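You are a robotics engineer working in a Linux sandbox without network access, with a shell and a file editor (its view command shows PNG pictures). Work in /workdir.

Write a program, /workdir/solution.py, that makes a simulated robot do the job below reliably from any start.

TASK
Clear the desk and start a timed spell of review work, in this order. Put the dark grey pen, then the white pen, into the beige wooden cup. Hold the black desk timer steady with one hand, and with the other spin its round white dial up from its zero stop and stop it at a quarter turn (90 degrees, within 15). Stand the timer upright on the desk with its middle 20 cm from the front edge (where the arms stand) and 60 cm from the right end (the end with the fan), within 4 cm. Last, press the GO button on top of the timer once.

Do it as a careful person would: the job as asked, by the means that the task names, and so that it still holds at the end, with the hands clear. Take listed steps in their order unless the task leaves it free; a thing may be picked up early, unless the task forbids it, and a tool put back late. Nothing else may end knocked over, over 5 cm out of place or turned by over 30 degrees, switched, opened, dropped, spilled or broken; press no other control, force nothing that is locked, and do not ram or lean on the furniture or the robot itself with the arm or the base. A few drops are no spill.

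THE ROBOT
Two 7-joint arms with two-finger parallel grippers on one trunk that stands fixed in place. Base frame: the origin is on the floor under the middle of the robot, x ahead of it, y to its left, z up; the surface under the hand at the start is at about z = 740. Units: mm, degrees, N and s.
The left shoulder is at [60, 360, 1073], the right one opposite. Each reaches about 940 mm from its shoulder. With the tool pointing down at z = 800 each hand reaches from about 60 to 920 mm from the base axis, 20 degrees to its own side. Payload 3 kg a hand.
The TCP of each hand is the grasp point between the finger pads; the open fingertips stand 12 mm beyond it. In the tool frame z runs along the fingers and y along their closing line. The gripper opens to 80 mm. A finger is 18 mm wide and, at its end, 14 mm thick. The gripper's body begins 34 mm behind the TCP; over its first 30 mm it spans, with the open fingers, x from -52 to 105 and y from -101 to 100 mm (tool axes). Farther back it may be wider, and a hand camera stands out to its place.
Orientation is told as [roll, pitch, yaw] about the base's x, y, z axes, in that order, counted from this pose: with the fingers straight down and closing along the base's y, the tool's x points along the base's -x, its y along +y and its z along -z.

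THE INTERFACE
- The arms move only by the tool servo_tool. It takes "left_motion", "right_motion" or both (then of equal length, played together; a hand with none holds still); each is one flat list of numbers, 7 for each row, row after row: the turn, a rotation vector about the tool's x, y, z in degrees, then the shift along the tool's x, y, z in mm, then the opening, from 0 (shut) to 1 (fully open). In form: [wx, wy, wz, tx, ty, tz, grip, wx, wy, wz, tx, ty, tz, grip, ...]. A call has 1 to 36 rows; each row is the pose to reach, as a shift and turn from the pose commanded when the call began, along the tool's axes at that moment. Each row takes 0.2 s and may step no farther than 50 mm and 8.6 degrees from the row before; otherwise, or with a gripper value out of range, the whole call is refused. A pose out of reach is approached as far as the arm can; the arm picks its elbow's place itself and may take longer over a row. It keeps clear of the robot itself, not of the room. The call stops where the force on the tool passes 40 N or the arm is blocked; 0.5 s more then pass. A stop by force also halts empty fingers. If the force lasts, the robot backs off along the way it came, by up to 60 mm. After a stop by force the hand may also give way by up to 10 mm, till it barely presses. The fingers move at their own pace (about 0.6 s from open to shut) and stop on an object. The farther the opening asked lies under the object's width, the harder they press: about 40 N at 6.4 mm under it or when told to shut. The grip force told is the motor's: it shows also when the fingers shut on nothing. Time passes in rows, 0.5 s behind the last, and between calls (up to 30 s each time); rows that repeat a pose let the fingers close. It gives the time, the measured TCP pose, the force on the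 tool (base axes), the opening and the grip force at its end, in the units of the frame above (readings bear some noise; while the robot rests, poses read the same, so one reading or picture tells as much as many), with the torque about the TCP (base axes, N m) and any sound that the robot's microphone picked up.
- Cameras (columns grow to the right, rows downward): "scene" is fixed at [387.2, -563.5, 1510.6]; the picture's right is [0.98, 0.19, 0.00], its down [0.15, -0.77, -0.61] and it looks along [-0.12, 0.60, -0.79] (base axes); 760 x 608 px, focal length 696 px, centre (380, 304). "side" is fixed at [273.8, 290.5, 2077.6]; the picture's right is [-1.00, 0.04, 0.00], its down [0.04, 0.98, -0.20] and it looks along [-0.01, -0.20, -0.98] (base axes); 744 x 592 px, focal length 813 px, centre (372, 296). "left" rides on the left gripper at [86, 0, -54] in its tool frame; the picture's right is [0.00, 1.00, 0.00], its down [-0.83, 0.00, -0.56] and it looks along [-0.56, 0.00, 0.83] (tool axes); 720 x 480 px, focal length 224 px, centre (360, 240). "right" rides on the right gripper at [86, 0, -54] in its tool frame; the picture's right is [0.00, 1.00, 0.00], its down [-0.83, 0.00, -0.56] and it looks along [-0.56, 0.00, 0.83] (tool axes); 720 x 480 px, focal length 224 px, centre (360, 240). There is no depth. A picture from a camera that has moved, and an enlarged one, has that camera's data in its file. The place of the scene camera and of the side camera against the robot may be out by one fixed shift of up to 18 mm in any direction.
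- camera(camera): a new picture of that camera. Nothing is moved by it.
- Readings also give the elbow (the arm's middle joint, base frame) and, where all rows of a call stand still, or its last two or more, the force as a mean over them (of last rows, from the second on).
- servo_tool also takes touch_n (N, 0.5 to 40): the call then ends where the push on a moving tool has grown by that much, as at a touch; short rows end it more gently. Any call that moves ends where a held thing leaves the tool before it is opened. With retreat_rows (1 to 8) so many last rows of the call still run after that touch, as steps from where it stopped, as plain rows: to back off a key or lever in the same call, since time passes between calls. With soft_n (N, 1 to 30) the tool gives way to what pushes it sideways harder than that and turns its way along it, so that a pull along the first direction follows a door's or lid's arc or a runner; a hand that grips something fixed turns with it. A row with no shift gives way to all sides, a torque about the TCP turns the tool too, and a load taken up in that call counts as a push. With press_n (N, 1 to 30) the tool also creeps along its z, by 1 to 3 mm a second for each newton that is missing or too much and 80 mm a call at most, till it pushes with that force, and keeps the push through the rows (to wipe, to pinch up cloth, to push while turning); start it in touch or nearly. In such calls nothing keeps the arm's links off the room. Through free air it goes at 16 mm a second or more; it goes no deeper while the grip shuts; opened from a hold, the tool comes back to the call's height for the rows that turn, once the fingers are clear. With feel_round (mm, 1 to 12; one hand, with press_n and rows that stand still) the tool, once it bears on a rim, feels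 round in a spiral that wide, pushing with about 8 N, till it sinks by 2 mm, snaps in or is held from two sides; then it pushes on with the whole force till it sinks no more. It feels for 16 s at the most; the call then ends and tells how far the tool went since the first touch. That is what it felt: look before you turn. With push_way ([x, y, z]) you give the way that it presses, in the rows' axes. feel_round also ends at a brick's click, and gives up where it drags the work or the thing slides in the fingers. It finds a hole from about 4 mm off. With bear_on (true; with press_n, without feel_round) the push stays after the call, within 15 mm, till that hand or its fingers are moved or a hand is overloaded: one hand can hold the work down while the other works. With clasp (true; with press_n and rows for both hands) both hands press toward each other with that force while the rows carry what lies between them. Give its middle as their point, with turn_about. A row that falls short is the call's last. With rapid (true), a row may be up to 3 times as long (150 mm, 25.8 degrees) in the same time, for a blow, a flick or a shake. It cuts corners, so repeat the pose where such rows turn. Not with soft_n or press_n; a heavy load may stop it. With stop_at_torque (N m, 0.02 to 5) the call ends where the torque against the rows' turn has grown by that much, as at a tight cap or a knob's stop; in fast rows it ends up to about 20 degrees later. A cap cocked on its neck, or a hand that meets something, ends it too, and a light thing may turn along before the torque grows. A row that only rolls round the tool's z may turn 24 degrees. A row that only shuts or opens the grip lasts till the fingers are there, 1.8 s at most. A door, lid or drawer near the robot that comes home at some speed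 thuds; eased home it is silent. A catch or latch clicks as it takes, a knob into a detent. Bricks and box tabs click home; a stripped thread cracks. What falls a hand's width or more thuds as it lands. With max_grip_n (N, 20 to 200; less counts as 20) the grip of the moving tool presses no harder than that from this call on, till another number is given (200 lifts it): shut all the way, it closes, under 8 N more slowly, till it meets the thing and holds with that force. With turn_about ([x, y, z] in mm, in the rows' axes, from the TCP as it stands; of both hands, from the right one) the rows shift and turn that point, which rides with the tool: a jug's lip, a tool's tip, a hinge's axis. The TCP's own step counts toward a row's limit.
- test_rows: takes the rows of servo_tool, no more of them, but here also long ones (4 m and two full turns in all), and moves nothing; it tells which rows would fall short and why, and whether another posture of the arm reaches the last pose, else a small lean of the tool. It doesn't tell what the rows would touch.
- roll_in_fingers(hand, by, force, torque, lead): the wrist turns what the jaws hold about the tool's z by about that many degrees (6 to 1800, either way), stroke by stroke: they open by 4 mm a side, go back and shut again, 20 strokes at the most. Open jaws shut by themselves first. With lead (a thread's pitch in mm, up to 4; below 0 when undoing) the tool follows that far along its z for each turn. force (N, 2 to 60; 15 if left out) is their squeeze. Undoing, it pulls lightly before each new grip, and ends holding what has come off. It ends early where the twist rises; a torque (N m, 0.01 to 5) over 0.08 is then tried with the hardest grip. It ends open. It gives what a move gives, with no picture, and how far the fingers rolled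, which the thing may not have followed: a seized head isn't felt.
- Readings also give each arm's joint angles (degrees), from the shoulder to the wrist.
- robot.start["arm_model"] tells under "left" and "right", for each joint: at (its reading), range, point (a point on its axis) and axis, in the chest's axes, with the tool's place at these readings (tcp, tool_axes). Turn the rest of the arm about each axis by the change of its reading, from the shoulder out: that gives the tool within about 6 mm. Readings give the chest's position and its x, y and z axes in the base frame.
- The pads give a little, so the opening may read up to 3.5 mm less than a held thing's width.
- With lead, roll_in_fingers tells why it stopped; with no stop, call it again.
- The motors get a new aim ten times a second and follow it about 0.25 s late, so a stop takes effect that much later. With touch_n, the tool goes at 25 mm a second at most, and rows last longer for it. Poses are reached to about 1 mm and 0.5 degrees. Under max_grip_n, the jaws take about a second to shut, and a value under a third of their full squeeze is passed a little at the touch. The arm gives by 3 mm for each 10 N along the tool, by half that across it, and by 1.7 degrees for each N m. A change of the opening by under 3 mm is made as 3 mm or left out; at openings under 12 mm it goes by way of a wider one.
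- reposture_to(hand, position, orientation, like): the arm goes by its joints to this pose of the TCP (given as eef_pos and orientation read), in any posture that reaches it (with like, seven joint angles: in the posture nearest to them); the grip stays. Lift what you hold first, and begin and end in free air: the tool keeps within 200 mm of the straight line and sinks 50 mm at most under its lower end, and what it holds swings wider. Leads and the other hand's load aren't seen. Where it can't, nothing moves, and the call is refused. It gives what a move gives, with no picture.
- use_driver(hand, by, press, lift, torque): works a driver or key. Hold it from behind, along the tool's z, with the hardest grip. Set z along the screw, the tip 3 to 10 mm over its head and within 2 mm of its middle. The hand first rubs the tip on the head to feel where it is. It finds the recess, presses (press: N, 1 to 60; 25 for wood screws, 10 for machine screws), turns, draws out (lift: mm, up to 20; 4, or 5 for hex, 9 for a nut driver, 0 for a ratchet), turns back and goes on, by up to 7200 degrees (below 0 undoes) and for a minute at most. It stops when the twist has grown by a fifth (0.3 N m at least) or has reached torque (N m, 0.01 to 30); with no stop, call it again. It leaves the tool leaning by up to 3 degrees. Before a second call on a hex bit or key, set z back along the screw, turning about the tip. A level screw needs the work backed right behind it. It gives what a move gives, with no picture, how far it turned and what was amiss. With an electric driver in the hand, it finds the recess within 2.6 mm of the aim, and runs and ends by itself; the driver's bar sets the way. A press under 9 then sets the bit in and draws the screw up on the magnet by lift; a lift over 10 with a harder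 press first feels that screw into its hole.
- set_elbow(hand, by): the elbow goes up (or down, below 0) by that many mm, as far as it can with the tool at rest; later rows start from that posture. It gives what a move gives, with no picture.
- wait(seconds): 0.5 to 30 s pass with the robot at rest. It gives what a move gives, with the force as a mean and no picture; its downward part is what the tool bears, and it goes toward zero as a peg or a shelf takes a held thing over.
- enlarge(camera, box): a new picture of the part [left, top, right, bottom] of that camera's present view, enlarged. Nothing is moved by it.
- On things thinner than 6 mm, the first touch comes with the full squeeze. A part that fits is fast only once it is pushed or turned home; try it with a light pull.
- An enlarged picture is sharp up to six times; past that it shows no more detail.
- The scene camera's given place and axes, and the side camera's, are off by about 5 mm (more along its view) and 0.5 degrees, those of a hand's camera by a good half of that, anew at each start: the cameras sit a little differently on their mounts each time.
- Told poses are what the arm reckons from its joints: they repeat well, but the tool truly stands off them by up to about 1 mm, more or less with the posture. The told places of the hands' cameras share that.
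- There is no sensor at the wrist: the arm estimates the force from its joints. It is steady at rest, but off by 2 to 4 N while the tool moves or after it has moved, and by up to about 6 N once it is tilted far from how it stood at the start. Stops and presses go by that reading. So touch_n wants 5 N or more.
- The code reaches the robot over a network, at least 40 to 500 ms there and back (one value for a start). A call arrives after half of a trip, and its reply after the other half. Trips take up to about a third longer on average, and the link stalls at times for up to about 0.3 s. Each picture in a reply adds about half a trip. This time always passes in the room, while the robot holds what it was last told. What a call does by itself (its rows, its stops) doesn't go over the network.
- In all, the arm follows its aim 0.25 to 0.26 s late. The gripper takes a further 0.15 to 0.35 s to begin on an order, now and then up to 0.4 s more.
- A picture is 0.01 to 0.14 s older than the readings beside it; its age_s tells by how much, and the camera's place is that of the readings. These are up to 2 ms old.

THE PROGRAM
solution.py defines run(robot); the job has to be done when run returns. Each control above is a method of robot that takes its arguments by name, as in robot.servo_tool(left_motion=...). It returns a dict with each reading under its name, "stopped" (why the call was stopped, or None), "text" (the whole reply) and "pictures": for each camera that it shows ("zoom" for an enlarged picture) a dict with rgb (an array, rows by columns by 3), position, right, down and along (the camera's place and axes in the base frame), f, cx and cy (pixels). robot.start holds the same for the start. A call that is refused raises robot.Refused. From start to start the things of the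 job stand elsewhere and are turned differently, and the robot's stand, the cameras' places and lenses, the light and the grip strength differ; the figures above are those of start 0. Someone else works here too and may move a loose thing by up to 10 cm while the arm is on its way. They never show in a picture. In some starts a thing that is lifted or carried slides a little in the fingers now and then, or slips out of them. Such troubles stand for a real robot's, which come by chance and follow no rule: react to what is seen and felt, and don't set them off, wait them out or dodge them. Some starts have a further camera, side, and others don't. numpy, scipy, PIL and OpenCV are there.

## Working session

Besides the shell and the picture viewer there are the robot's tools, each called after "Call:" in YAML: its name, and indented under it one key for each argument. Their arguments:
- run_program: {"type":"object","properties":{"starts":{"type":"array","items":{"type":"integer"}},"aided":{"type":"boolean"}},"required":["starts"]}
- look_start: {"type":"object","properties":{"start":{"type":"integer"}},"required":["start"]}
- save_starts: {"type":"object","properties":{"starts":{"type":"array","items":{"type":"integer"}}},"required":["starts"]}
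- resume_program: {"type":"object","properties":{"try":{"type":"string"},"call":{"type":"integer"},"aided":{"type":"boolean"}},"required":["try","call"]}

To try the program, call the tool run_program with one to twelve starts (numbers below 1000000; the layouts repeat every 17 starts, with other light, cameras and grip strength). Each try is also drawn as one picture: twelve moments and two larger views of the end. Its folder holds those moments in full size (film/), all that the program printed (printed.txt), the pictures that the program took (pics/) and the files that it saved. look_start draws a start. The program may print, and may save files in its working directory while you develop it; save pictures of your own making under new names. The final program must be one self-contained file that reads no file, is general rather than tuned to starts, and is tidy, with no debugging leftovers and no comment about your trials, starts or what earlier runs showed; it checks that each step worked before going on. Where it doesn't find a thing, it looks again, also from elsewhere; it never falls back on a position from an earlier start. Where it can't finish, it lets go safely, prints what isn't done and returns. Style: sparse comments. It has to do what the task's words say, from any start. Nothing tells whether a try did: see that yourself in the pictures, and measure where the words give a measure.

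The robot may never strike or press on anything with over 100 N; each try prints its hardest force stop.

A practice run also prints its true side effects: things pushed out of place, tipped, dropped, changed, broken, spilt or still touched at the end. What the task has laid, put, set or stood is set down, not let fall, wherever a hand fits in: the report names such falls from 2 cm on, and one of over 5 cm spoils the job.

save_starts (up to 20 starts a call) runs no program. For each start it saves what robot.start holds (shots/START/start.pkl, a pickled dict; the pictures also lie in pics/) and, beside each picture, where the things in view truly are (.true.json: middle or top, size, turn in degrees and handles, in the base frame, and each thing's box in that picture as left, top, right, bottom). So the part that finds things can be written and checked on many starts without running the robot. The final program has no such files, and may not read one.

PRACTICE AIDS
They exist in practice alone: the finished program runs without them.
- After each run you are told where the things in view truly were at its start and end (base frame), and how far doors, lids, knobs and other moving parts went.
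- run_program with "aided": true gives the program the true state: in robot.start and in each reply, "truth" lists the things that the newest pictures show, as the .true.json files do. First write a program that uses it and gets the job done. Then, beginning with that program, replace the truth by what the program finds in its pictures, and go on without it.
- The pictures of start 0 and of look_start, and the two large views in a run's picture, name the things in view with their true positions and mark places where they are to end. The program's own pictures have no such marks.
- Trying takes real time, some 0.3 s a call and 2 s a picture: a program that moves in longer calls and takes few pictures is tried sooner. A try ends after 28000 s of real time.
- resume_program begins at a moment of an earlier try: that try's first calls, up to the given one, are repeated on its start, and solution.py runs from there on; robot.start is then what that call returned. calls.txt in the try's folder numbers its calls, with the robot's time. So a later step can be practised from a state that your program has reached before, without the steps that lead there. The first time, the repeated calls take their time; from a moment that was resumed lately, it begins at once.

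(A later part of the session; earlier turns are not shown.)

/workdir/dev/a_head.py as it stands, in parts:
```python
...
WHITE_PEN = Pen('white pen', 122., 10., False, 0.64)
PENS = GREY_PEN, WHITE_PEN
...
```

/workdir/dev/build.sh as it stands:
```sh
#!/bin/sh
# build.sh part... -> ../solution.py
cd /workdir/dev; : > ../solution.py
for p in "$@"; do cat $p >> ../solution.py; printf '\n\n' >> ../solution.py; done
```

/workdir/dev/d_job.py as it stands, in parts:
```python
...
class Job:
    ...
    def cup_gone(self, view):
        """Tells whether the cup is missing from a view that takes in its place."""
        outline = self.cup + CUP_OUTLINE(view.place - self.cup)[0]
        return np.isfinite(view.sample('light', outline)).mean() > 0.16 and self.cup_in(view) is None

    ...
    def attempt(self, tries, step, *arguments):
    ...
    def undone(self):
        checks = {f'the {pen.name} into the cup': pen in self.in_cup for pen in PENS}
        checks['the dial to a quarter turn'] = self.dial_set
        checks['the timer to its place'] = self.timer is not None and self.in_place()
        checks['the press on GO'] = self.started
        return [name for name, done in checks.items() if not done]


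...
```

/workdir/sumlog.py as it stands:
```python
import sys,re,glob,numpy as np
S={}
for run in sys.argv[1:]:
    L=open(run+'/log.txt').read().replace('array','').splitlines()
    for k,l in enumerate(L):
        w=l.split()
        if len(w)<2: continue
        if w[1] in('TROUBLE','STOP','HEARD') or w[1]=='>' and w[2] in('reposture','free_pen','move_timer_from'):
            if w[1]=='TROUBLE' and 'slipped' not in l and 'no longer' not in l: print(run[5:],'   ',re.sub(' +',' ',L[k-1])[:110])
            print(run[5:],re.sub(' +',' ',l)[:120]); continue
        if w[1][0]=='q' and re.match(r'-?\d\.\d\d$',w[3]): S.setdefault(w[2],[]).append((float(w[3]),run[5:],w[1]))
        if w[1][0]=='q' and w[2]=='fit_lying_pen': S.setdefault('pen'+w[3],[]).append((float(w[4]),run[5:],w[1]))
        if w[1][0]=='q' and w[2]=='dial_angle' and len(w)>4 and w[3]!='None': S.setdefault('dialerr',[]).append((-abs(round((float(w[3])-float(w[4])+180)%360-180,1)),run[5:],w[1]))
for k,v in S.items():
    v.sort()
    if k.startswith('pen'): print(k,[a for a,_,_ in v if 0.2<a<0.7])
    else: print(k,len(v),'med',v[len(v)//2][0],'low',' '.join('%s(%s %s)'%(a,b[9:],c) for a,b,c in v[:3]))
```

```bash
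cd /workdir; sed 's/array//g; s/  */ /g' runs/043_start308/log.txt | cut -c1-190 | grep -v "find_clutter\|camera_error" | awk '$1<125' | head -80
```

```text
0.0 > put_in_cup dark grey pen
3.7 q2 find_desk (np.float64(239.0), np.float64(-649.0))
3.7 q2 find_timer 0.80 [376.2 94.4 740. ] 104 up 1.0 [ 0. 0. -0.6 0.1 2.9 -0.3]
3.7 q2 find_cup 0.72 [ 371.8 -327.4] [-7.2 -0.4]
3.7 q3 fit_lying_pen 135.0 -0.12 [ 583.2 -513.2] 174 
3.7 q3 fit_lying_pen 122.0 0.32 [ 586.6 -504.1] 174 [-275.9 252.4 0. -33.1]
3.7 q4 fit_lying_pen 135.0 1.08 [414.5 185.3] -5 [-2.4 -0.9 0. -1. ]
3.7 q4 fit_lying_pen 122.0 0.42 [419.8 176. ] -6 [ 42.1 405.9 0. -32.5]
3.7 q5 fit_lying_pen 135.0 -0.16 [ 343.2 -209.7] -152 
3.7 q5 fit_lying_pen 122.0 0.93 [ 337.3 -223.3] 27 [-1.2 1.4 0. 0.2]
3.7 > take_pen dark grey pen right (24, 30) 
17.3 q6 fit_lying_pen 135.0 1.16 [417.9 185.9] -4 [ 0.9 -0.1 0. -0.4]
19.3 q7 fit_lying_pen 135.0 1.19 [417.9 186.2] -4 [ 0.9 0.3 0. -0.4]
25.4 q8 fit_held_pen 0.55 [ 0.9 -0.2 0.5] [0.1 0.2 0.1]
25.4 STOP servo_tool stopped in row 6 (right hand): the held thing left the tool; the comma None [([461.8, 183.3, 848.1])]
27.8 TROUBLE take_pen it slipped out of the fingers [([ 343.5, 719.8, 1139.6]), ([461.8, 183.3, 848.1])] [79.9, 0.0] [([-12., -22., -35., 127., -13., 72., -41.]), ([35., 51., 17., 77., 11., 
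27.8 > let_go
29.7 > lay_pen_down right
29.7 TROUBLE lay_pen_down the pen is no longer in the fingers [([ 343.4, 719.8, 1139.6]), ([461.7, 183.4, 848.1])] [79.9, 0.0] [([-12., -22., -35., 127., -13., 72., -41.]), ([35., 51., 17., 
32.5 > put_in_cup dark grey pen
39.2 q10 find_timer 0.71 [376.1 94.6 740. ] 104 up 1.0 [ 0. 0. -0.5 0.3 2.9 -0.3]
39.2 q10 find_cup 0.72 [ 371.4 -327.7] [-7.6 -0.7]
39.2 q11 fit_lying_pen 135.0 0.99 [429.8 167.3] -6 [-2.1 -0.9 0. -0.4]
39.2 q11 fit_lying_pen 122.0 0.46 [406.1 161.4] 174 [ -24.3 -390.4 0. -33.3]
39.2 q12 fit_lying_pen 135.0 -0.06 [ 330.8 -216.8] -153 
39.2 q12 fit_lying_pen 122.0 0.95 [ 337.5 -223.5] 27 [-1.1 1.1 0. 0.2]
39.2 > take_pen dark grey pen left (24, 30) 
49.8 q13 fit_lying_pen 135.0 1.16 [432. 167.2] -6 [ 0.1 -0.8 0. -0.1]
51.8 q14 fit_lying_pen 135.0 0.49 [451.7 169.1] -6 [-40.4 -1.1 0. 0. ]
51.8 TROUBLE take_pen the dark grey pen is not where it was [([474.2, 162.8, 780.1]), ([ 340.7, -720.2, 1139. ])] [28.4, 79.5] [([ 13., 31., 10., 122., 3., 57., 14.]), ([ -7., -24., -39., 12
51.8 > let_go
57.0 > put_in_cup dark grey pen
62.0 q16 find_timer 0.78 [375.6 93.4 740. ] 104 up 1.0 [ 0. 0. -0.6 -0.7 3.7 -0.3]
62.0 q16 find_cup 0.70 [ 376.3 -327.2] [-2.7 -0.2]
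62.0 q17 fit_lying_pen 135.0 0.93 [488.8 163.9] -6 [-2.9 -2.5 0. -0.3]
62.0 q17 fit_lying_pen 122.0 0.40 [488.2 155. ] 173 [-105. -393.5 0. -33.5]
62.0 q18 fit_lying_pen 135.0 -0.17 [ 344. -209.3] -153 
62.0 q18 fit_lying_pen 122.0 0.93 [ 337.5 -223.5] 27 [-1.1 1.1 0. 0.1]
62.0 > take_pen dark grey pen right (24, 30) 
74.3 q19 fit_lying_pen 135.0 1.03 [492.8 165.9] -6 [ 0.8 -0.1 0. 0.3]
76.3 ELBOW take_pen right [ 314. -162. 1125.] [35. 66. 13. 57. 10. 78. 44.]
76.3 q20 fit_lying_pen 135.0 1.19 [493.1 165.9] -6 [1.1 0.1 0. 0.3]
78.7 ELBOW take_pen right [ 316. -161. 1112.] [35. 69. 13. 55. 10. 77. 44.]
81.3 ELBOW take_pen right [ 315. -159. 1107.] [35. 70. 13. 54. 10. 78. 44.]
82.6 q21 fit_held_pen 0.52 [ 0.4 -0.6 0.3] [-0.5 0. -0.3]
85.0 > insert_pen right
85.0 q22 fit_held_pen 0.58 [-0. -0.1 -0. ] [-0.6 0.2 -0.2]
92.8 q23 fit_held_pen 0.56 [ 4.4 -1. -8.5] [ 0.9 -0.9 -3.1]
92.8 > insert_pen right
92.8 q24 fit_held_pen 0.54 [-0. 0. -0.] [ 0.9 -0.8 -3.1]
95.5 q25 fit_held_pen 0.54 [0. 0.2 0. ] [ 0.1 -0.6 -3.6]
99.4 q26 fit_cup 0.62 [5.6 1.7] [2.9 1.5]
102.4 q27 fit_cup 0.41 [4.1 1.5] [1.5 1.3]
105.6 q28 fit_cup 0.43 [4.4 1.4] [1.7 1.2]
110.6 > look_into_cup dark grey pen
124.8 q29 fit_cup 0.48 [-1.4 -2.1] [-4.1 -2.2]
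124.8 q29 fit_pen_in_cup 0.50 [[15.0, 0.0, 6.0], [-40.0, -12.0, 129.0]]
124.8 > put_in_cup white pen
```

```bash
cd /workdir/dev; cat > z_lean.py <<'E'
_grips = Job.pen_grips
Job.pen_grips = lambda job, pen, ends, leans: _grips(job, pen, ends, (5,) if ends == (24, 32) else leans)
def run(robot):
    job = Job(robot)
    all(job.attempt(10, job.put_in_cup, pen) for pen in PENS)
    print(job.undone())
E
sh build.sh a_head.py b_arm.py c_vision.py d_job.py z_log.py z_lean.py
```

```text
(no output)
```

Call:
run_program:
  starts: [303,301,306,310]
  aided: true

```text
start 303: the program ran to its end; ended at 121 s after 66 calls; force stops 0; side effects: none; picture: runs/044_start303/film.png
truly, at the start (base frame, mm): pen middle [460.0, 408.0, 744.0], turned 172.0 degrees; wooden pen cup middle [281.0, -118.0, 782.0], turned -47.0 degrees; pen middle [376.0, 4.0, 745.0], turned -28.0 degrees; desk timer middle [439.0, 232.0, 782.0], turned -64.0 degrees; timer dial middle [401.0, 245.0, 784.0], turned to 0.0 degrees (shut 0.0, open 300.0); desk front strip top [370.0, 300.0, 740.0], turned -90.0 degrees; timer start button middle [452.0, 205.0, 823.0], slid to -0.0 (shut 0.0, open 2.0); booklet middle [643.0, 432.0, 747.0], its own corners [[639.0, 306.0, 743.0], [646.0, 310.0, 745.0], [534.0, 488.0, 740.0], [528.0, 484.0, 740.0]], 52% lying open; note sheet middle [652.0, 419.0, 749.0], its own corners [[635.0, 311.0, 743.0], [752.0, 376.0, 752.0], [669.0, 527.0, 752.0], [552.0, 461.0, 741.0]], 100% lying open; control key middle [651.0, 561.0, 746.0], slid to -0.0 (shut 0.0, open 1.0); right arrow key middle [674.0, 310.0, 746.0], slid to -0.0 (shut 0.0, open 1.0); up arrow key middle [691.0, 333.0, 747.0], slid to -0.0 (shut 0.0, open 1.0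); letter d key middle [695.0, 495.0, 748.0], slid to -0.0 (shut 0.0, open 1.0); left shift key middle [671.0, 553.0, 747.0], slid to -0.0 (shut 0.0, open 1.0); letter s key middle [694.0, 514.0, 748.0], slid to -0.0 (shut 0.0, open 1.0); right shift key middle [693.0, 312.0, 747.0], slid to -0.0 (shut 0.0, open 1.0)
truly, at the end (base frame, mm): pen middle [272.0, -111.0, 807.0], turned -25.0 degrees; wooden pen cup middle [281.0, -118.0, 782.0], turned -47.0 degrees; pen middle [273.0, -124.0, 800.0], turned 160.0 degrees; desk timer middle [439.0, 232.0, 782.0], turned -64.0 degrees; timer dial middle [401.0, 245.0, 784.0], turned to 0.0 degrees (shut 0.0, open 300.0); desk front strip top [370.0, 300.0, 740.0], turned -90.0 degrees; timer start button middle [452.0, 205.0, 823.0], slid to -0.0 (shut 0.0, open 2.0); rubber stamp middle [620.0, -330.0, 779.0], turned -85.0 degrees
truly, parts that move: timer dial turns from 0 (shut) to 300 (open) degrees: 0 at the start, 0 to 0 on the way, 0 at the end; timer start button slides from 0 (shut) to 2 (open) mm: -0 at the start, -0 to -0 on the way, -0 at the end; control key slides from 0 (shut) to 1 (open) mm: -0 at the start, -0 to -0 on the way, -0 at the end; right arrow key slides from 0 (shut) to 1 (open) mm: -0 at the start, -0 to -0 on the way, -0 at the end; up arrow key slides from 0 (shut) to 1 (open) mm: -0 at the start, -0 to -0 on the way, -0 at the end; letter d key slides from 0 (shut) to 1 (open) mm: -0 at the start, -0 to -0 on the way, -0 at the end; left shift key slides from 0 (shut) to 1 (open) mm: -0 at the start, -0 to -0 on the way, -0 at the end; letter s key slides from 0 (shut) to 1 (open) mm: -0 at the start, -0 to -0 on the way, -0 at the end
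['the dial to a quarter turn', 'the timer to its place', 'the press on GO']

start 301: the program ran to its end; ended at 153 s after 88 calls; force stops 0; side effects: none; picture: runs/044_start301/film.png
truly, at the start (base frame, mm): pen middle [413.0, 458.0, 744.0], turned -176.0 degrees; wooden pen cup middle [522.0, -168.0, 782.0], turned 90.0 degrees; pen middle [324.0, -32.0, 745.0], turned -68.0 degrees; desk timer middle [487.0, 207.0, 782.0], turned 54.0 degrees; timer dial middle [493.0, 168.0, 784.0], turned to 0.0 degrees (shut 0.0, open 300.0); desk front strip top [420.0, 300.0, 740.0], turned -90.0 degrees; timer start button middle [505.0, 231.0, 823.0], slid to -0.0 (shut 0.0, open 2.0); highlighter middle [855.0, -90.0, 749.0], turned -75.0 degrees; booklet middle [693.0, 432.0, 747.0], its own corners [[689.0, 306.0, 743.0], [696.0, 310.0, 745.0], [584.0, 488.0, 740.0], [578.0, 484.0, 740.0]], 52% lying open; note sheet middle [702.0, 419.0, 749.0], its own corners [[685.0, 311.0, 743.0], [802.0, 376.0, 752.0], [719.0, 527.0, 752.0], [602.0, 461.0, 741.0]], 100% lying open; rubber stamp middle [670.0, -330.0, 779.0], turned -85.0 degrees; right arrow key middle [724.0, 310.0, 746.0], slid to -0.0 (shut 0.0, open 1.0); up arrow key middle [741.0, 333.0, 747.0], slid to -0.0 (shut 0.0, open 1.0); mug middle [899.0, 60.0, 778.0], turned -115.0 degrees; right shift key middle [743.0, 312.0, 747.0], slid to -0.0 (shut 0.0, open 1.0)
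truly, at the end (base frame, mm): pen middle [508.0, -178.0, 811.0], turned 39.0 degrees; wooden pen cup middle [522.0, -168.0, 782.0], turned 90.0 degrees; pen middle [522.0, -174.0, 799.0], turned -123.0 degrees; desk timer middle [487.0, 207.0, 782.0], turned 54.0 degrees; timer dial middle [493.0, 168.0, 784.0], turned to 0.0 degrees (shut 0.0, open 300.0); desk front strip top [420.0, 300.0, 740.0], turned -90.0 degrees; timer start button middle [505.0, 231.0, 823.0], slid to -0.0 (shut 0.0, open 2.0); rubber stamp middle [670.0, -330.0, 779.0], turned -85.0 degrees; highlighter middle [855.0, -90.0, 749.0], turned -75.0 degrees; ink pad middle [804.0, -330.0, 746.0], turned -90.0 degrees; computer mouse middle [775.0, 206.0, 758.0], turned -77.0 degrees; mouse back button middle [766.0, 229.0, 767.0], slid to -0.0 (shut 0.0, open 1.0); right mouse button middle [810.0, 189.0, 763.0], slid to -0.0 (shut 0.0, open 1.0)
truly, parts that move: timer dial turns from 0 (shut) to 300 (open) degrees: 0 at the start, 0 to 0 on the way, 0 at the end; timer start button slides from 0 (shut) to 2 (open) mm: -0 at the start, -0 to -0 on the way, -0 at the end; right arrow key slides from 0 (shut) to 1 (open) mm: -0 at the start, -0 to -0 on the way, -0 at the end; up arrow key slides from 0 (shut) to 1 (open) mm: -0 at the start, -0 to -0 on the way, -0 at the end; right shift key slides from 0 (shut) to 1 (open) mm: -0 at the start, -0 to -0 on the way, -0 at the end; control key slides from 0 (shut) to 1 (open) mm: -0 at the start, -0 to -0 on the way, -0 at the end; left shift key slides from 0 (shut) to 1 (open) mm: -0 at the start, -0 to -0 on the way, -0 at the end; letter d key slides from 0 (shut) to 1 (open) mm: -0 at the start, -0 to -0 on the way, -0 at the end
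Setback: it slipped out of the fingers.
['the dial to a quarter turn', 'the timer to its place', 'the press on GO']

start 306: the program ran to its end; ended at 119 s after 65 calls; force stops 0; side effects: none; picture: runs/044_start306/film.png
truly, at the start (base frame, mm): pen middle [450.0, 327.0, 744.0], turned 147.0 degrees; wooden pen cup middle [432.0, -277.0, 782.0], turned 150.0 degrees; pen middle [446.0, -96.0, 745.0], turned 91.0 degrees; desk timer middle [316.0, 10.0, 782.0], turned 78.0 degrees; timer dial middle [338.0, -23.0, 784.0], turned to 0.0 degrees (shut 0.0, open 300.0); desk front strip top [420.0, 250.0, 740.0], turned -90.0 degrees; timer start button middle [322.0, 39.0, 823.0], slid to -0.0 (shut 0.0, open 2.0); rubber stamp middle [670.0, -380.0, 779.0], turned -85.0 degrees; right arrow key middle [724.0, 260.0, 746.0], slid to -0.0 (shut 0.0, open 1.0); right shift key middle [743.0, 261.0, 747.0], slid to -0.0 (shut 0.0, open 1.0); note sheet middle [702.0, 369.0, 749.0], its own corners [[685.0, 261.0, 743.0], [803.0, 326.0, 752.0], [719.0, 477.0, 752.0], [602.0, 411.0, 741.0]], 100% lying open; up arrow key middle [741.0, 283.0, 747.0], slid to -0.0 (shut 0.0, open 1.0); booklet middle [693.0, 382.0, 747.0], its own corners [[689.0, 256.0, 743.0], [696.0, 260.0, 745.0], [584.0, 438.0, 740.0], [578.0, 434.0, 740.0]], 52% lying open; enter key middle [762.0, 268.0, 748.0], slid to -0.0 (shut 0.0, open 1.0); quote key middle [759.0, 294.0, 748.0], slid to -0.0 (shut 0.0, open 1.0); computer mouse middle [775.0, 156.0, 758.0], turned -77.0 degrees
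truly, at the end (base frame, mm): pen middle [420.0, -288.0, 811.0], turned 37.0 degrees; wooden pen cup middle [432.0, -277.0, 782.0], turned 150.0 degrees; pen middle [432.0, -285.0, 806.0], turned -2.0 degrees; desk timer middle [316.0, 10.0, 782.0], turned 78.0 degrees; timer dial middle [338.0, -23.0, 784.0], turned to 0.0 degrees (shut 0.0, open 300.0); desk front strip top [420.0, 250.0, 740.0], turned -90.0 degrees; timer start button middle [322.0, 39.0, 823.0], slid to -0.0 (shut 0.0, open 2.0); rubber stamp middle [670.0, -380.0, 779.0], turned -85.0 degrees
truly, parts that move: timer dial turns from 0 (shut) to 300 (open) degrees: 0 at the start, 0 to 0 on the way, 0 at the end; timer start button slides from 0 (shut) to 2 (open) mm: -0 at the start, -0 to -0 on the way, -0 at the end; right arrow key slides from 0 (shut) to 1 (open) mm: -0 at the start, -0 to -0 on the way, -0 at the end; right shift key slides from 0 (shut) to 1 (open) mm: -0 at the start, -0 to -0 on the way, -0 at the end; up arrow key slides from 0 (shut) to 1 (open) mm: -0 at the start, -0 to -0 on the way, -0 at the end; enter key slides from 0 (shut) to 1 (open) mm: -0 at the start, -0 to -0 on the way, -0 at the end; quote key slides from 0 (shut) to 1 (open) mm: -0 at the start, -0 to -0 on the way, -0 at the end; letter f key slides from 0 (shut) to 1 (open) mm: -0 at the start, -0 to -0 on the way, -0 at the end
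['the dial to a quarter turn', 'the timer to its place', 'the press on GO']

start 310: the program ran to its end; ended at 135 s after 74 calls; force stops 0; side effects: none; picture: runs/044_start310/film.png
truly, at the start (base frame, mm): pen middle [401.0, 390.0, 744.0], turned 96.0 degrees; wooden pen cup middle [468.0, -346.0, 782.0], turned -132.0 degrees; pen middle [384.0, -97.0, 745.0], turned 148.0 degrees; desk timer middle [540.0, -24.0, 782.0], turned -107.0 degrees; timer dial middle [522.0, 11.0, 784.0], turned to 0.0 degrees (shut 0.0, open 300.0); desk front strip top [420.0, 200.0, 740.0], turned -90.0 degrees; timer start button middle [531.0, -53.0, 823.0], slid to -0.0 (shut 0.0, open 2.0); note sheet middle [702.0, 319.0, 749.0], its own corners [[685.0, 211.0, 743.0], [803.0, 276.0, 752.0], [719.0, 427.0, 752.0], [602.0, 361.0, 741.0]], 100% lying open; booklet middle [693.0, 332.0, 747.0], its own corners [[689.0, 206.0, 743.0], [696.0, 210.0, 745.0], [584.0, 388.0, 740.0], [578.0, 384.0, 740.0]], 52% lying open; right arrow key middle [724.0, 210.0, 746.0], slid to -0.0 (shut 0.0, open 1.0); up arrow key middle [741.0, 233.0, 747.0], slid to -0.0 (shut 0.0, open 1.0); right shift key middle [743.0, 211.0, 747.0], slid to -0.0 (shut 0.0, open 1.0); quote key middle [759.0, 244.0, 748.0], slid to -0.0 (shut 0.0, open 1.0); enter key middle [762.0, 218.0, 748.0], slid to -0.0 (shut 0.0, open 1.0); left bracket key middle [778.0, 250.0, 749.0], slid to -0.0 (shut 0.0, open 1.0); right bracket key middle [779.0, 231.0, 749.0], slid to -0.0 (shut 0.0, open 1.0)
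truly, at the end (base frame, mm): pen middle [471.0, -329.0, 811.0], turned -100.0 degrees; wooden pen cup middle [468.0, -346.0, 782.0], turned -132.0 degrees; pen middle [468.0, -341.0, 805.0], turned -100.0 degrees; desk timer middle [540.0, -24.0, 782.0], turned -107.0 degrees; timer dial middle [522.0, 11.0, 784.0], turned to 0.0 degrees (shut 0.0, open 300.0); desk front strip top [420.0, 200.0, 740.0], turned -90.0 degrees; timer start button middle [531.0, -53.0, 823.0], slid to -0.0 (shut 0.0, open 2.0); rubber stamp middle [670.0, -430.0, 779.0], turned -85.0 degrees; index card middle [640.0, -590.0, 740.0], turned -6.0 degrees; ink pad middle [804.0, -430.0, 746.0], turned -90.0 degrees; highlighter middle [855.0, -190.0, 749.0], turned -75.0 degrees
truly, parts that move: timer dial turns from 0 (shut) to 300 (open) degrees: 0 at the start, 0 to 0 on the way, 0 at the end; timer start button slides from 0 (shut) to 2 (open) mm: -0 at the start, -0 to -0 on the way, -0 at the end; right arrow key slides from 0 (shut) to 1 (open) mm: -0 at the start, -0 to -0 on the way, -0 at the end; up arrow key slides from 0 (shut) to 1 (open) mm: -0 at the start, -0 to -0 on the way, -0 at the end; right shift key slides from 0 (shut) to 1 (open) mm: -0 at the start, -0 to -0 on the way, -0 at the end; quote key slides from 0 (shut) to 1 (open) mm: -0 at the start, -0 to -0 on the way, -0 at the end; enter key slides from 0 (shut) to 1 (open) mm: -0 at the start, -0 to -0 on the way, -0 at the end; left bracket key slides from 0 (shut) to 1 (open) mm: -0 at the start, -0 to -0 on the way, -0 at the end
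Setback: the dark grey pen is not where it was.
['the dial to a quarter turn', 'the timer to its place', 'the press on GO']
```

```bash
cd /workdir; python3 sumlog.py runs/044_*; for s in 303 301 306 310; do sed 's/array//g; s/  */ /g' runs/044_start$s/log.txt | cut -c1-150 | grep "insert_pen\|fit_cup\|take_pen\|fit_held_pen" | cut -d' ' -f2- | tr '\n' '|' | cut -c1-1800; echo; echo; done
```

```text
044_start301 87.2 STOP servo_tool stopped in row 4 (right hand): the held thing left the tool; the comma None [([310. , -0.5, 920.7])
044_start301 89.2 TROUBLE insert_pen it slipped out of the fingers [([ 338.9, 719.7, 1139.9]), ([310. , -0.5, 920.7])] [79.9, 0.0] [(
044_start301 90.8 TROUBLE lay_pen_down the pen is no longer in the fingers [([ 338.8, 719.6, 1140.1]), ([309.9, -0.5, 920.5])] [79.9,
044_start310     15.5 q5 fit_lying_pen 135.0 -0.28 [408.8 412.9] 94 
044_start310 15.5 TROUBLE take_pen the dark grey pen is not where it was [([406.9, 345.5, 823.4]), ([ 340. , -719.5, 1141.7])] [27.8,
find_timer 10 med 0.72 low 0.63(303 q2) 0.65(303 q15) 0.71(306 q2)
find_cup 10 med 0.76 low 0.72(303 q15) 0.74(301 q24) 0.75(303 q2)
pen135.0 []
pen122.0 [0.27, 0.28, 0.29, 0.37, 0.4, 0.4, 0.4, 0.41, 0.42, 0.44]
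fit_held_pen 26 med 0.47 low 0.35(310 q26) 0.37(310 q25) 0.38(303 q20)
fit_cup 26 med 0.45 low 0.19(301 q35) 0.19(306 q24) 0.31(301 q12)
fit_pen_in_cup 8 med 0.44 low 0.32(303 q13) 0.38(306 q26) 0.39(301 q14)
> take_pen dark grey pen left (24, 5) |q7 fit_held_pen 0.49 [-1.5 -0. -0.1] [ 0.5 -1.3 0. ]|> insert_pen left|q8 fit_held_pen 0.52 [-0. -0.2 -0. ] [ 0.6 -0.4 0.7]|q9 fit_held_pen 0.46 [-0. -2.4 -0. ] [ 0.8 -1.7 0.8]|q11 fit_cup 0.46 [2.3 0. ] [1.7 1.3]|ELBOW insert_pen left [ 343. 207. 1129.] [ 17. 70. 49. 78. 4. 108. -131.]|q12 fit_cup 0.44 [1.6 0.7] [1. 1.9]|q13 fit_cup 0.36 [-0.6 -0.8] [-1.2 0.4]|> take_pen white pen right (24, 5) |q20 fit_held_pen 0.38 [-1. 0. -0.1] [0.1 0.3 0. ]|> insert_pen right|q21 fit_held_pen 0.46 [0. 0.6 0. ] [ 0.6 -0. 0.4]|q22 fit_held_pen 0.48 [0. 2.3 0. ] [0. 2.3 0.3]|q24 fit_cup 0.47 [ 1.3 -4.2] [-0.3 -2.6]|q25 fit_cup 0.44 [ 0.7 -3.8] [-0.9 -2.2]|q26 fit_cup 0.40 [-0.2 -1.9] [-1.8 -0.3]|


> take_pen dark grey pen left (24, 5) |q8 fit_held_pen 0.55 [-2.5 0.1 -0.2] [0.2 0.4 0. ]|> insert_pen left|q9 fit_held_pen 0.51 [ 0. -0.1 0. ] [-0.7 0.1 0.6]|q10 fit_held_pen 0.41 [ 0. -2.5 0. ] [-0.2 -2.5 0.2]|q12 fit_cup 0.31 [1.3 0.5] [-1.2 1.6]|ELBOW insert_pen left [ 366. 258. 1122.] [ 10. 70. 38. 69. 37. 80. -124.]|q13 fit_cup 0.49 [1.5 1.2] [-1. 2.4]|q14 fit_cup 0.47 [ 0.9 -3.3] [-1.6 -2.2]|> take_pen white pen right (24, 5) |q21 fit_held_pen 0.47 [-0.5 -0.1 -0. ] [2.7 1.1 0.2]|> insert_pen right|q22 fit_held_pen 0.40 [ 0. 0.1 -0. ] [2.3 0.8 0.1]|TROUBLE insert_pen it slipped out of the fingers [([ 338.9, 719.7, 1139.9]), ([310. , -0.5, 920.7])] [79.9, 0.0] [([-35., -19., -15., 128., -5., |> take_pen white pen left (24, 5) |q31 fit_held_pen 0.50 [-0.5 -0.7 -0. ] [ 1.5 -2.4 0.1]|> insert_pen left|q32 fit_held_pen 0.45 [-0. 0.4 -0. ] [ 1.5 -1.9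 -0.7]|q33 fit_held_pen 0.40 [ 0. -0.6 0. ] [ 0.9 -2.2 0.4]|q35 fit_cup 0.19 [1.6 1.6] [-1.5 2.5]|q36 fit_cup 0.35 [1.6 1.4] [-1.5 2.3]|q37 fit_cup 0.44 [ 1.7 -3.2] [-1.5 -2.4]|


> take_pen dark grey pen left (24, 5) |q7 fit_held_pen 0.44 [-0.5 0.2 -0. ] [ 1.3 -1.1 0.1]|> insert_pen left|q8 fit_held_pen 0.52 [-0. -0.1 -0. ] [ 1.5 -1.2 0. ]|q9 fit_held_pen 0.53 [-0.2 -2.1 1.9] [ 1.3 -2.9 1.5]|ELBOW insert_pen left [ 348. 219. 1138.] [ 15. 68. 48. 74. 36. 66. -116.]|q11 fit_cup 0.46 [-5.7 2.3] [-6.1 1.3]|ELBOW insert_pen left [ 349. 213. 1108.] [ 16. 74. 47. 70. 34. 67. -119.]|q12 fit_cup 0.45 [-1.3 2.9] [-1.6 2. ]|q13 fit_cup 0.45 [-1.3 -0.2] [-1.6 -1.1]|> take_pen white pen right (24, 5) |q20 fit_held_pen 0.55 [-0. -0.3 -0. ] [0.2 0.7 0. ]|> insert_pen right|q21 fit_held_pen 0.47 [0. 0.3 0. ] [0.6 0.5 0. ]|q22 fit_held_pen 0.53 [0. 1.5 0. ] [0.3 1.6 0.1]|q23 fit_cup 0.37 [-2.9 0.2] [-3.2 -2.2]|q24 fit_cup 0.19 [2.4 0.2] [ 2.1 -2.2]|q25 fit_cup 0.53 [0.8 0.5] [ 0.5 -1.9]|q26 fit_cup 0.54 [-1. 4.7] [-1.3 2.3]|


> take_pen dark grey pen left (24, 5) |TROUBLE take_pen the dark grey pen is not where it was [([406.9, 345.5, 823.4]), ([ 340. , -719.5, 1141.7])] [27.8, 80.0] [([ 12., 2., -11., 164.|> take_pen dark grey pen right (24, 5) |ELBOW take_pen right [ 259. -111. 1144.] [ 44. 65. 31. 73. -35. 46. -197.]|ELBOW take_pen right [ 259. -110. 1139.] [ 44. 66. 31. 73. -34. 47. -197.]|q12 fit_held_pen 0.56 [-0.5 0.9 -0.1] [2.8 1. 0.3]|> insert_pen right|q13 fit_held_pen 0.61 [-0. 0.1 -0. ] [2.5 0.6 0.1]|q14 fit_held_pen 0.44 [ 0. -1.8 0. ] [ 2.4 -1.8 -0.7]|q16 fit_cup 0.33 [-0.4 0.6] [ 1.2 -0.6]|q17 fit_cup 0.49 [-0.2 0.6] [ 1.4 -0.6]|q18 fit_cup 0.47 [ 0.2 -0.4] [ 1.9 -1.6]|> take_pen white pen right (32, 5) |q24 fit_held_pen 0.44 [-2.5 0.3 -0.2] [-1.3 0.3 -0.1]|> insert_pen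 right|q25 fit_held_pen 0.37 [-0. 0.1 -0. ] [-1.1 1. -0.6]|q26 fit_held_pen 0.35 [ 0. -1.6 0. ] [-1.8 -2.4 -0.1]|q27 fit_cup 0.71 [-0.9 -0.4] [ 0.1 -2.4]|q28 fit_cup 0.40 [0.4 0.8] [ 1.4 -1.2]|q29 fit_cup 0.50 [0.5 1.1] [ 1.4 -0.9]|q30 fit_cup 0.45 [1. 0.5] [ 2. -1.5]|
```

```bash
cd /workdir/dev; sed -i 's/outline)).mean() > 0.16 and/outline)).mean() > 0.3 and/' d_job.py; grep -n "mean() > 0.3" d_job.py; cat ../runs/0[2-4]*/log.txt | grep -o "take_pen .*" | grep -o "([0-9]*, [0-9]*)" | sort | uniq -c; cat ../runs/0[2-4]*/log.txt | grep -o "> [a-z_]*" | sort | uniq -c
```

```text
320:        return np.isfinite(view.sample('light', outline)).mean() > 0.3 and self.cup_in(view) is None
     11 (24, 18)
     96 (24, 30)
      1 (24, 40)
      9 (24, 5)
      2 (32, 18)
      5 (32, 30)
      2 (32, 5)
    142 > carry
    134 > insert_pen
     19 > lay_pen_down
     83 > let_go
     54 > look_at_dial
     94 > look_into_cup
     52 > press_go
    128 > put_in_cup
     20 > reposture
     14 > right_timer
     75 > set_down_timer
    126 > take_pen
     92 > take_timer
    199 > tend_timer
     52 > turn_dial
```

```bash
cd /workdir/dev; cat > z_lean.py <<'E'
_grips = Job.pen_grips
Job.pen_grips = lambda job, pen, ends, leans: _grips(job, pen, ends, (40,) if ends == (24, 32) and job.setbacks < 3 else leans)
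_plan = Job.plan_pen
FREED = []
def plan_pen(job, pen):
    if pen is WHITE_PEN and not FREED:
        FREED.append(1); return None
    return _plan(job, pen)
Job.plan_pen = plan_pen
def run(robot):
    job = Job(robot)
    all(job.attempt(10, job.put_in_cup, pen) for pen in PENS)
    print(job.undone())
E
sh build.sh a_head.py b_arm.py c_vision.py d_job.py z_log.py z_lean.py
```

```text
(no output)
```

Call:
run_program:
  starts: [300,304,307,309]
  aided: true

```text
start 300: the program ran to its end; ended at 214 s after 105 calls; force stops 0; side effects: none; picture: runs/045_start300/film.png
truly, at the start (base frame, mm): pen middle [401.0, 333.0, 744.0], turned -133.0 degrees; wooden pen cup middle [357.0, -344.0, 782.0], turned -119.0 degrees; pen middle [325.0, -96.0, 745.0], turned -78.0 degrees; desk timer middle [423.0, 127.0, 782.0], turned 64.0 degrees; timer dial middle [436.0, 89.0, 784.0], turned to 0.0 degrees (shut 0.0, open 300.0); desk front strip top [370.0, 250.0, 740.0], turned -90.0 degrees; timer start button middle [436.0, 154.0, 823.0], slid to -0.0 (shut 0.0, open 2.0); right arrow key middle [674.0, 260.0, 746.0], slid to -0.0 (shut 0.0, open 1.0); right shift key middle [693.0, 261.0, 747.0], slid to -0.0 (shut 0.0, open 1.0); up arrow key middle [691.0, 283.0, 747.0], slid to -0.0 (shut 0.0, open 1.0); note sheet middle [652.0, 369.0, 749.0], its own corners [[635.0, 261.0, 743.0], [753.0, 326.0, 752.0], [669.0, 477.0, 752.0], [552.0, 411.0, 741.0]], 100% lying open; enter key middle [712.0, 268.0, 748.0], slid to -0.0 (shut 0.0, open 1.0); quote key middle [709.0, 294.0, 748.0], slid to -0.0 (shut 0.0, open 1.0); booklet middle [643.0, 382.0, 747.0], its own corners [[639.0, 256.0, 743.0], [646.0, 260.0, 745.0], [534.0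, 438.0, 740.0], [528.0, 434.0, 740.0]], 52% lying open; hash key middle [731.0, 263.0, 749.0], slid to -0.0 (shut 0.0, open 1.0); computer mouse middle [725.0, 156.0, 758.0], turned -77.0 degrees
truly, at the end (base frame, mm): pen middle [352.0, -355.0, 807.0], turned 53.0 degrees; wooden pen cup middle [357.0, -344.0, 782.0], turned -119.0 degrees; pen middle [342.0, -349.0, 804.0], turned -115.0 degrees; desk timer middle [423.0, 127.0, 782.0], turned 64.0 degrees; timer dial middle [436.0, 89.0, 784.0], turned to 0.0 degrees (shut 0.0, open 300.0); desk front strip top [370.0, 250.0, 740.0], turned -90.0 degrees; timer start button middle [436.0, 154.0, 823.0], slid to -0.0 (shut 0.0, open 2.0); rubber stamp middle [620.0, -380.0, 779.0], turned -85.0 degrees; index card middle [590.0, -540.0, 740.0], turned -6.0 degrees; ink pad middle [754.0, -380.0, 746.0], turned -90.0 degrees; ink pad lid middle [829.0, -380.0, 754.0], turned to 175.0 degrees (shut 0.0, open 175.0); index card middle [770.0, -550.0, 740.0], turned 3.0 degrees
truly, parts that move: timer dial turns from 0 (shut) to 300 (open) degrees: 0 at the start, 0 to 0 on the way, 0 at the end; timer start button slides from 0 (shut) to 2 (open) mm: -0 at the start, -0 to -0 on the way, -0 at the end; right arrow key slides from 0 (shut) to 1 (open) mm: -0 at the start, -0 to -0 on the way, -0 at the end; right shift key slides from 0 (shut) to 1 (open) mm: -0 at the start, -0 to -0 on the way, -0 at the end; up arrow key slides from 0 (shut) to 1 (open) mm: -0 at the start, -0 to -0 on the way, -0 at the end; enter key slides from 0 (shut) to 1 (open) mm: -0 at the start, -0 to -0 on the way, -0 at the end; quote key slides from 0 (shut) to 1 (open) mm: -0 at the start, -0 to -0 on the way, -0 at the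 end; hash key slides from 0 (shut) to 1 (open) mm: -0 at the start, -0 to -0 on the way, -0 at the end
Setback: it slipped out of the fingers.
Setback: it slipped out of the fingers.
['the dial to a quarter turn', 'the timer to its place', 'the press on GO']

start 304: the program ran to its end; ended at 174 s after 90 calls; force stops 0; side effects: none; picture: runs/045_start304/film.png
truly, at the start (base frame, mm): pen middle [433.0, 192.0, 744.0], turned 141.0 degrees; wooden pen cup middle [520.0, -307.0, 782.0], turned 102.0 degrees; pen middle [591.0, 23.0, 745.0], turned -75.0 degrees; desk timer middle [497.0, -47.0, 782.0], turned -53.0 degrees; timer dial middle [458.0, -42.0, 784.0], turned to 0.0 degrees (shut 0.0, open 300.0); desk front strip top [470.0, 300.0, 740.0], turned -90.0 degrees; timer start button middle [515.0, -71.0, 823.0], slid to -0.0 (shut 0.0, open 2.0); right arrow key middle [774.0, 310.0, 746.0], slid to -0.0 (shut 0.0, open 1.0); right shift key middle [793.0, 311.0, 747.0], slid to -0.0 (shut 0.0, open 1.0); left mouse button middle [855.0, 210.0, 771.0], slid to -0.0 (shut 0.0, open 1.0); computer mouse middle [825.0, 206.0, 758.0], turned -77.0 degrees; up arrow key middle [791.0, 333.0, 747.0], slid to -0.0 (shut 0.0, open 1.0); enter key middle [812.0, 318.0, 748.0], slid to -0.0 (shut 0.0, open 1.0); right mouse button middle [860.0, 189.0, 763.0], slid to -0.0 (shut 0.0, open 1.0); scroll wheel middle [863.0, 198.0, 762.0], turned to 0.0 degrees (shut 0.0, open 360.0); quote key middle [809.0, 344.0, 748.0], slid to -0.0 (shut 0.0, open 1.0)
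truly, at the end (base frame, mm): pen middle [522.0, -290.0, 811.0], turned -113.0 degrees; wooden pen cup middle [520.0, -307.0, 782.0], turned 102.0 degrees; pen middle [533.0, -298.0, 804.0], turned 80.0 degrees; desk timer middle [497.0, -47.0, 782.0], turned -53.0 degrees; timer dial middle [458.0, -42.0, 784.0], turned to 0.0 degrees (shut 0.0, open 300.0); desk front strip top [470.0, 300.0, 740.0], turned -90.0 degrees; timer start button middle [515.0, -71.0, 823.0], slid to -0.0 (shut 0.0, open 2.0); rubber stamp middle [720.0, -330.0, 779.0], turned -85.0 degrees; index card middle [690.0, -490.0, 740.0], turned -6.0 degrees; ink pad middle [854.0, -330.0, 746.0], turned -90.0 degrees
truly, parts that move: timer dial turns from 0 (shut) to 300 (open) degrees: 0 at the start, 0 to 0 on the way, 0 at the end; timer start button slides from 0 (shut) to 2 (open) mm: -0 at the start, -0 to -0 on the way, -0 at the end; right arrow key slides from 0 (shut) to 1 (open) mm: -0 at the start, -0 to -0 on the way, -0 at the end; right shift key slides from 0 (shut) to 1 (open) mm: -0 at the start, -0 to -0 on the way, -0 at the end; left mouse button slides from 0 (shut) to 1 (open) mm: -0 at the start, -0 to -0 on the way, -0 at the end; up arrow key slides from 0 (shut) to 1 (open) mm: -0 at the start, -0 to -0 on the way, -0 at the end; enter key slides from 0 (shut) to 1 (open) mm: -0 at the start, -0 to -0 on the way, -0 at the end; right mouse button slides from 0 (shut) to 1 (open) mm: -0 at the start, -0 to -0 on the way, -0 at the end
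['the dial to a quarter turn', 'the timer to its place', 'the press on GO']

start 307: the program ran to its end; ended at 163 s after 86 calls; force stops 0; side effects: none; picture: runs/045_start307/film.png
truly, at the start (base frame, mm): pen middle [472.0, 347.0, 744.0], turned -150.0 degrees; wooden pen cup middle [502.0, -301.0, 782.0], turned 169.0 degrees; pen middle [502.0, -64.0, 745.0], turned 162.0 degrees; desk timer middle [584.0, 52.0, 782.0], turned -64.0 degrees; timer dial middle [547.0, 65.0, 784.0], turned to 0.0 degrees (shut 0.0, open 300.0); desk front strip top [470.0, 300.0, 740.0], turned -90.0 degrees; timer start button middle [597.0, 25.0, 823.0], slid to -0.0 (shut 0.0, open 2.0); rubber stamp middle [720.0, -330.0, 779.0], turned -85.0 degrees; right arrow key middle [774.0, 310.0, 746.0], slid to -0.0 (shut 0.0, open 1.0); right shift key middle [793.0, 311.0, 747.0], slid to -0.0 (shut 0.0, open 1.0); computer mouse middle [825.0, 206.0, 758.0], turned -77.0 degrees; up arrow key middle [791.0, 333.0, 747.0], slid to -0.0 (shut 0.0, open 1.0); left mouse button middle [855.0, 210.0, 771.0], slid to -0.0 (shut 0.0, open 1.0); enter key middle [812.0, 318.0, 748.0], slid to -0.0 (shut 0.0, open 1.0); quote key middle [809.0, 344.0, 748.0], slid to -0.0 (shut 0.0, open 1.0); right mouse button middle [860.0, 189.0, 763.0], slid to -0.0 (shut 0.0, open 1.0)
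truly, at the end (base frame, mm): pen middle [497.0, -317.0, 811.0], turned 59.0 degrees; wooden pen cup middle [502.0, -301.0, 782.0], turned 169.0 degrees; pen middle [491.0, -309.0, 805.0], turned 60.0 degrees; desk timer middle [584.0, 52.0, 782.0], turned -64.0 degrees; timer dial middle [547.0, 65.0, 784.0], turned to 0.0 degrees (shut 0.0, open 300.0); desk front strip top [470.0, 300.0, 740.0], turned -90.0 degrees; timer start button middle [597.0, 25.0, 823.0], slid to -0.0 (shut 0.0, open 2.0); rubber stamp middle [720.0, -330.0, 779.0], turned -85.0 degrees; index card middle [690.0, -490.0, 740.0], turned -6.0 degrees
truly, parts that move: timer dial turns from 0 (shut) to 300 (open) degrees: 0 at the start, 0 to 0 on the way, 0 at the end; timer start button slides from 0 (shut) to 2 (open) mm: -0 at the start, -0 to -0 on the way, -0 at the end; right arrow key slides from 0 (shut) to 1 (open) mm: -0 at the start, -0 to -0 on the way, -0 at the end; right shift key slides from 0 (shut) to 1 (open) mm: -0 at the start, -0 to -0 on the way, -0 at the end; up arrow key slides from 0 (shut) to 1 (open) mm: -0 at the start, -0 to -0 on the way, -0 at the end; left mouse button slides from 0 (shut) to 1 (open) mm: -0 at the start, -0 to -0 on the way, -0 at the end; enter key slides from 0 (shut) to 1 (open) mm: -0 at the start, -0 to -0 on the way, -0 at the end; quote key slides from 0 (shut) to 1 (open) mm: -0 at the start, -0 to -0 on the way, -0 at the end
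['the dial to a quarter turn', 'the timer to its place', 'the press on GO']

start 309: the program ran to its end; ended at 327 s after 190 calls; force stops 0; side effects: none; picture: runs/045_start309/film.png
truly, at the start (base frame, mm): pen middle [364.0, 432.0, 744.0], turned 96.0 degrees; wooden pen cup middle [517.0, -235.0, 782.0], turned -148.0 degrees; pen middle [333.0, -154.0, 745.0], turned -123.0 degrees; desk timer middle [476.0, 54.0, 782.0], turned 67.0 degrees; timer dial middle [491.0, 17.0, 784.0], turned to 0.0 degrees (shut 0.0, open 300.0); desk front strip top [420.0, 250.0, 740.0], turned -90.0 degrees; timer start button middle [488.0, 82.0, 823.0], slid to -0.0 (shut 0.0, open 2.0); rubber stamp middle [670.0, -380.0, 779.0], turned -85.0 degrees; right arrow key middle [724.0, 260.0, 746.0], slid to -0.0 (shut 0.0, open 1.0); note sheet middle [702.0, 369.0, 749.0], its own corners [[685.0, 261.0, 743.0], [803.0, 326.0, 752.0], [719.0, 477.0, 752.0], [602.0, 411.0, 741.0]], 100% lying open; booklet middle [693.0, 382.0, 747.0], its own corners [[689.0, 256.0, 743.0], [696.0, 260.0, 745.0], [584.0, 438.0, 740.0], [578.0, 434.0, 740.0]], 52% lying open; right shift key middle [743.0, 261.0, 747.0], slid to -0.0 (shut 0.0, open 1.0); up arrow key middle [741.0, 283.0, 747.0], slid to -0.0 (shut 0.0, open 1.0); enter key middle [762.0, 268.0, 748.0], slid to -0.0 (shut 0.0, open 1.0); quote key middle [759.0, 294.0, 748.0], slid to -0.0 (shut 0.0, open 1.0); hash key middle [781.0, 263.0, 749.0], slid to -0.0 (shut 0.0, open 1.0)
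truly, at the end (base frame, mm): pen middle [508.0, -239.0, 804.0], turned -139.0 degrees; wooden pen cup middle [517.0, -235.0, 782.0], turned -148.0 degrees; pen middle [512.0, -251.0, 806.0], turned 29.0 degrees; desk timer middle [476.0, 54.0, 782.0], turned 67.0 degrees; timer dial middle [491.0, 17.0, 784.0], turned to 0.0 degrees (shut 0.0, open 300.0); desk front strip top [420.0, 250.0, 740.0], turned -90.0 degrees; timer start button middle [488.0, 82.0, 823.0], slid to -0.0 (shut 0.0, open 2.0); rubber stamp middle [670.0, -380.0, 779.0], turned -85.0 degrees; index card middle [640.0, -540.0, 740.0], turned -6.0 degrees; ink pad middle [804.0, -380.0, 746.0], turned -90.0 degrees
truly, parts that move: timer dial turns from 0 (shut) to 300 (open) degrees: 0 at the start, 0 to 0 on the way, 0 at the end; timer start button slides from 0 (shut) to 2 (open) mm: -0 at the start, -0 to -0 on the way, -0 at the end; right arrow key slides from 0 (shut) to 1 (open) mm: -0 at the start, -0 to -0 on the way, -0 at the end; right shift key slides from 0 (shut) to 1 (open) mm: -0 at the start, -0 to -0 on the way, -0 at the end; up arrow key slides from 0 (shut) to 1 (open) mm: -0 at the start, -0 to -0 on the way, -0 at the end; enter key slides from 0 (shut) to 1 (open) mm: -0 at the start, -0 to -0 on the way, -0 at the end; quote key slides from 0 (shut) to 1 (open) mm: -0 at the start, -0 to -0 on the way, -0 at the end; hash key slides from 0 (shut) to 1 (open) mm: -0 at the start, -0 to -0 on the way, -0 at the end
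Setback: it slipped out of the fingers.
Setback: it slipped out of the fingers.
Setback: it slipped out of the fingers.
Setback: it slipped out of the fingers.
Setback: it slipped out of the fingers.
['the dial to a quarter turn', 'the timer to its place', 'the press on GO']
```

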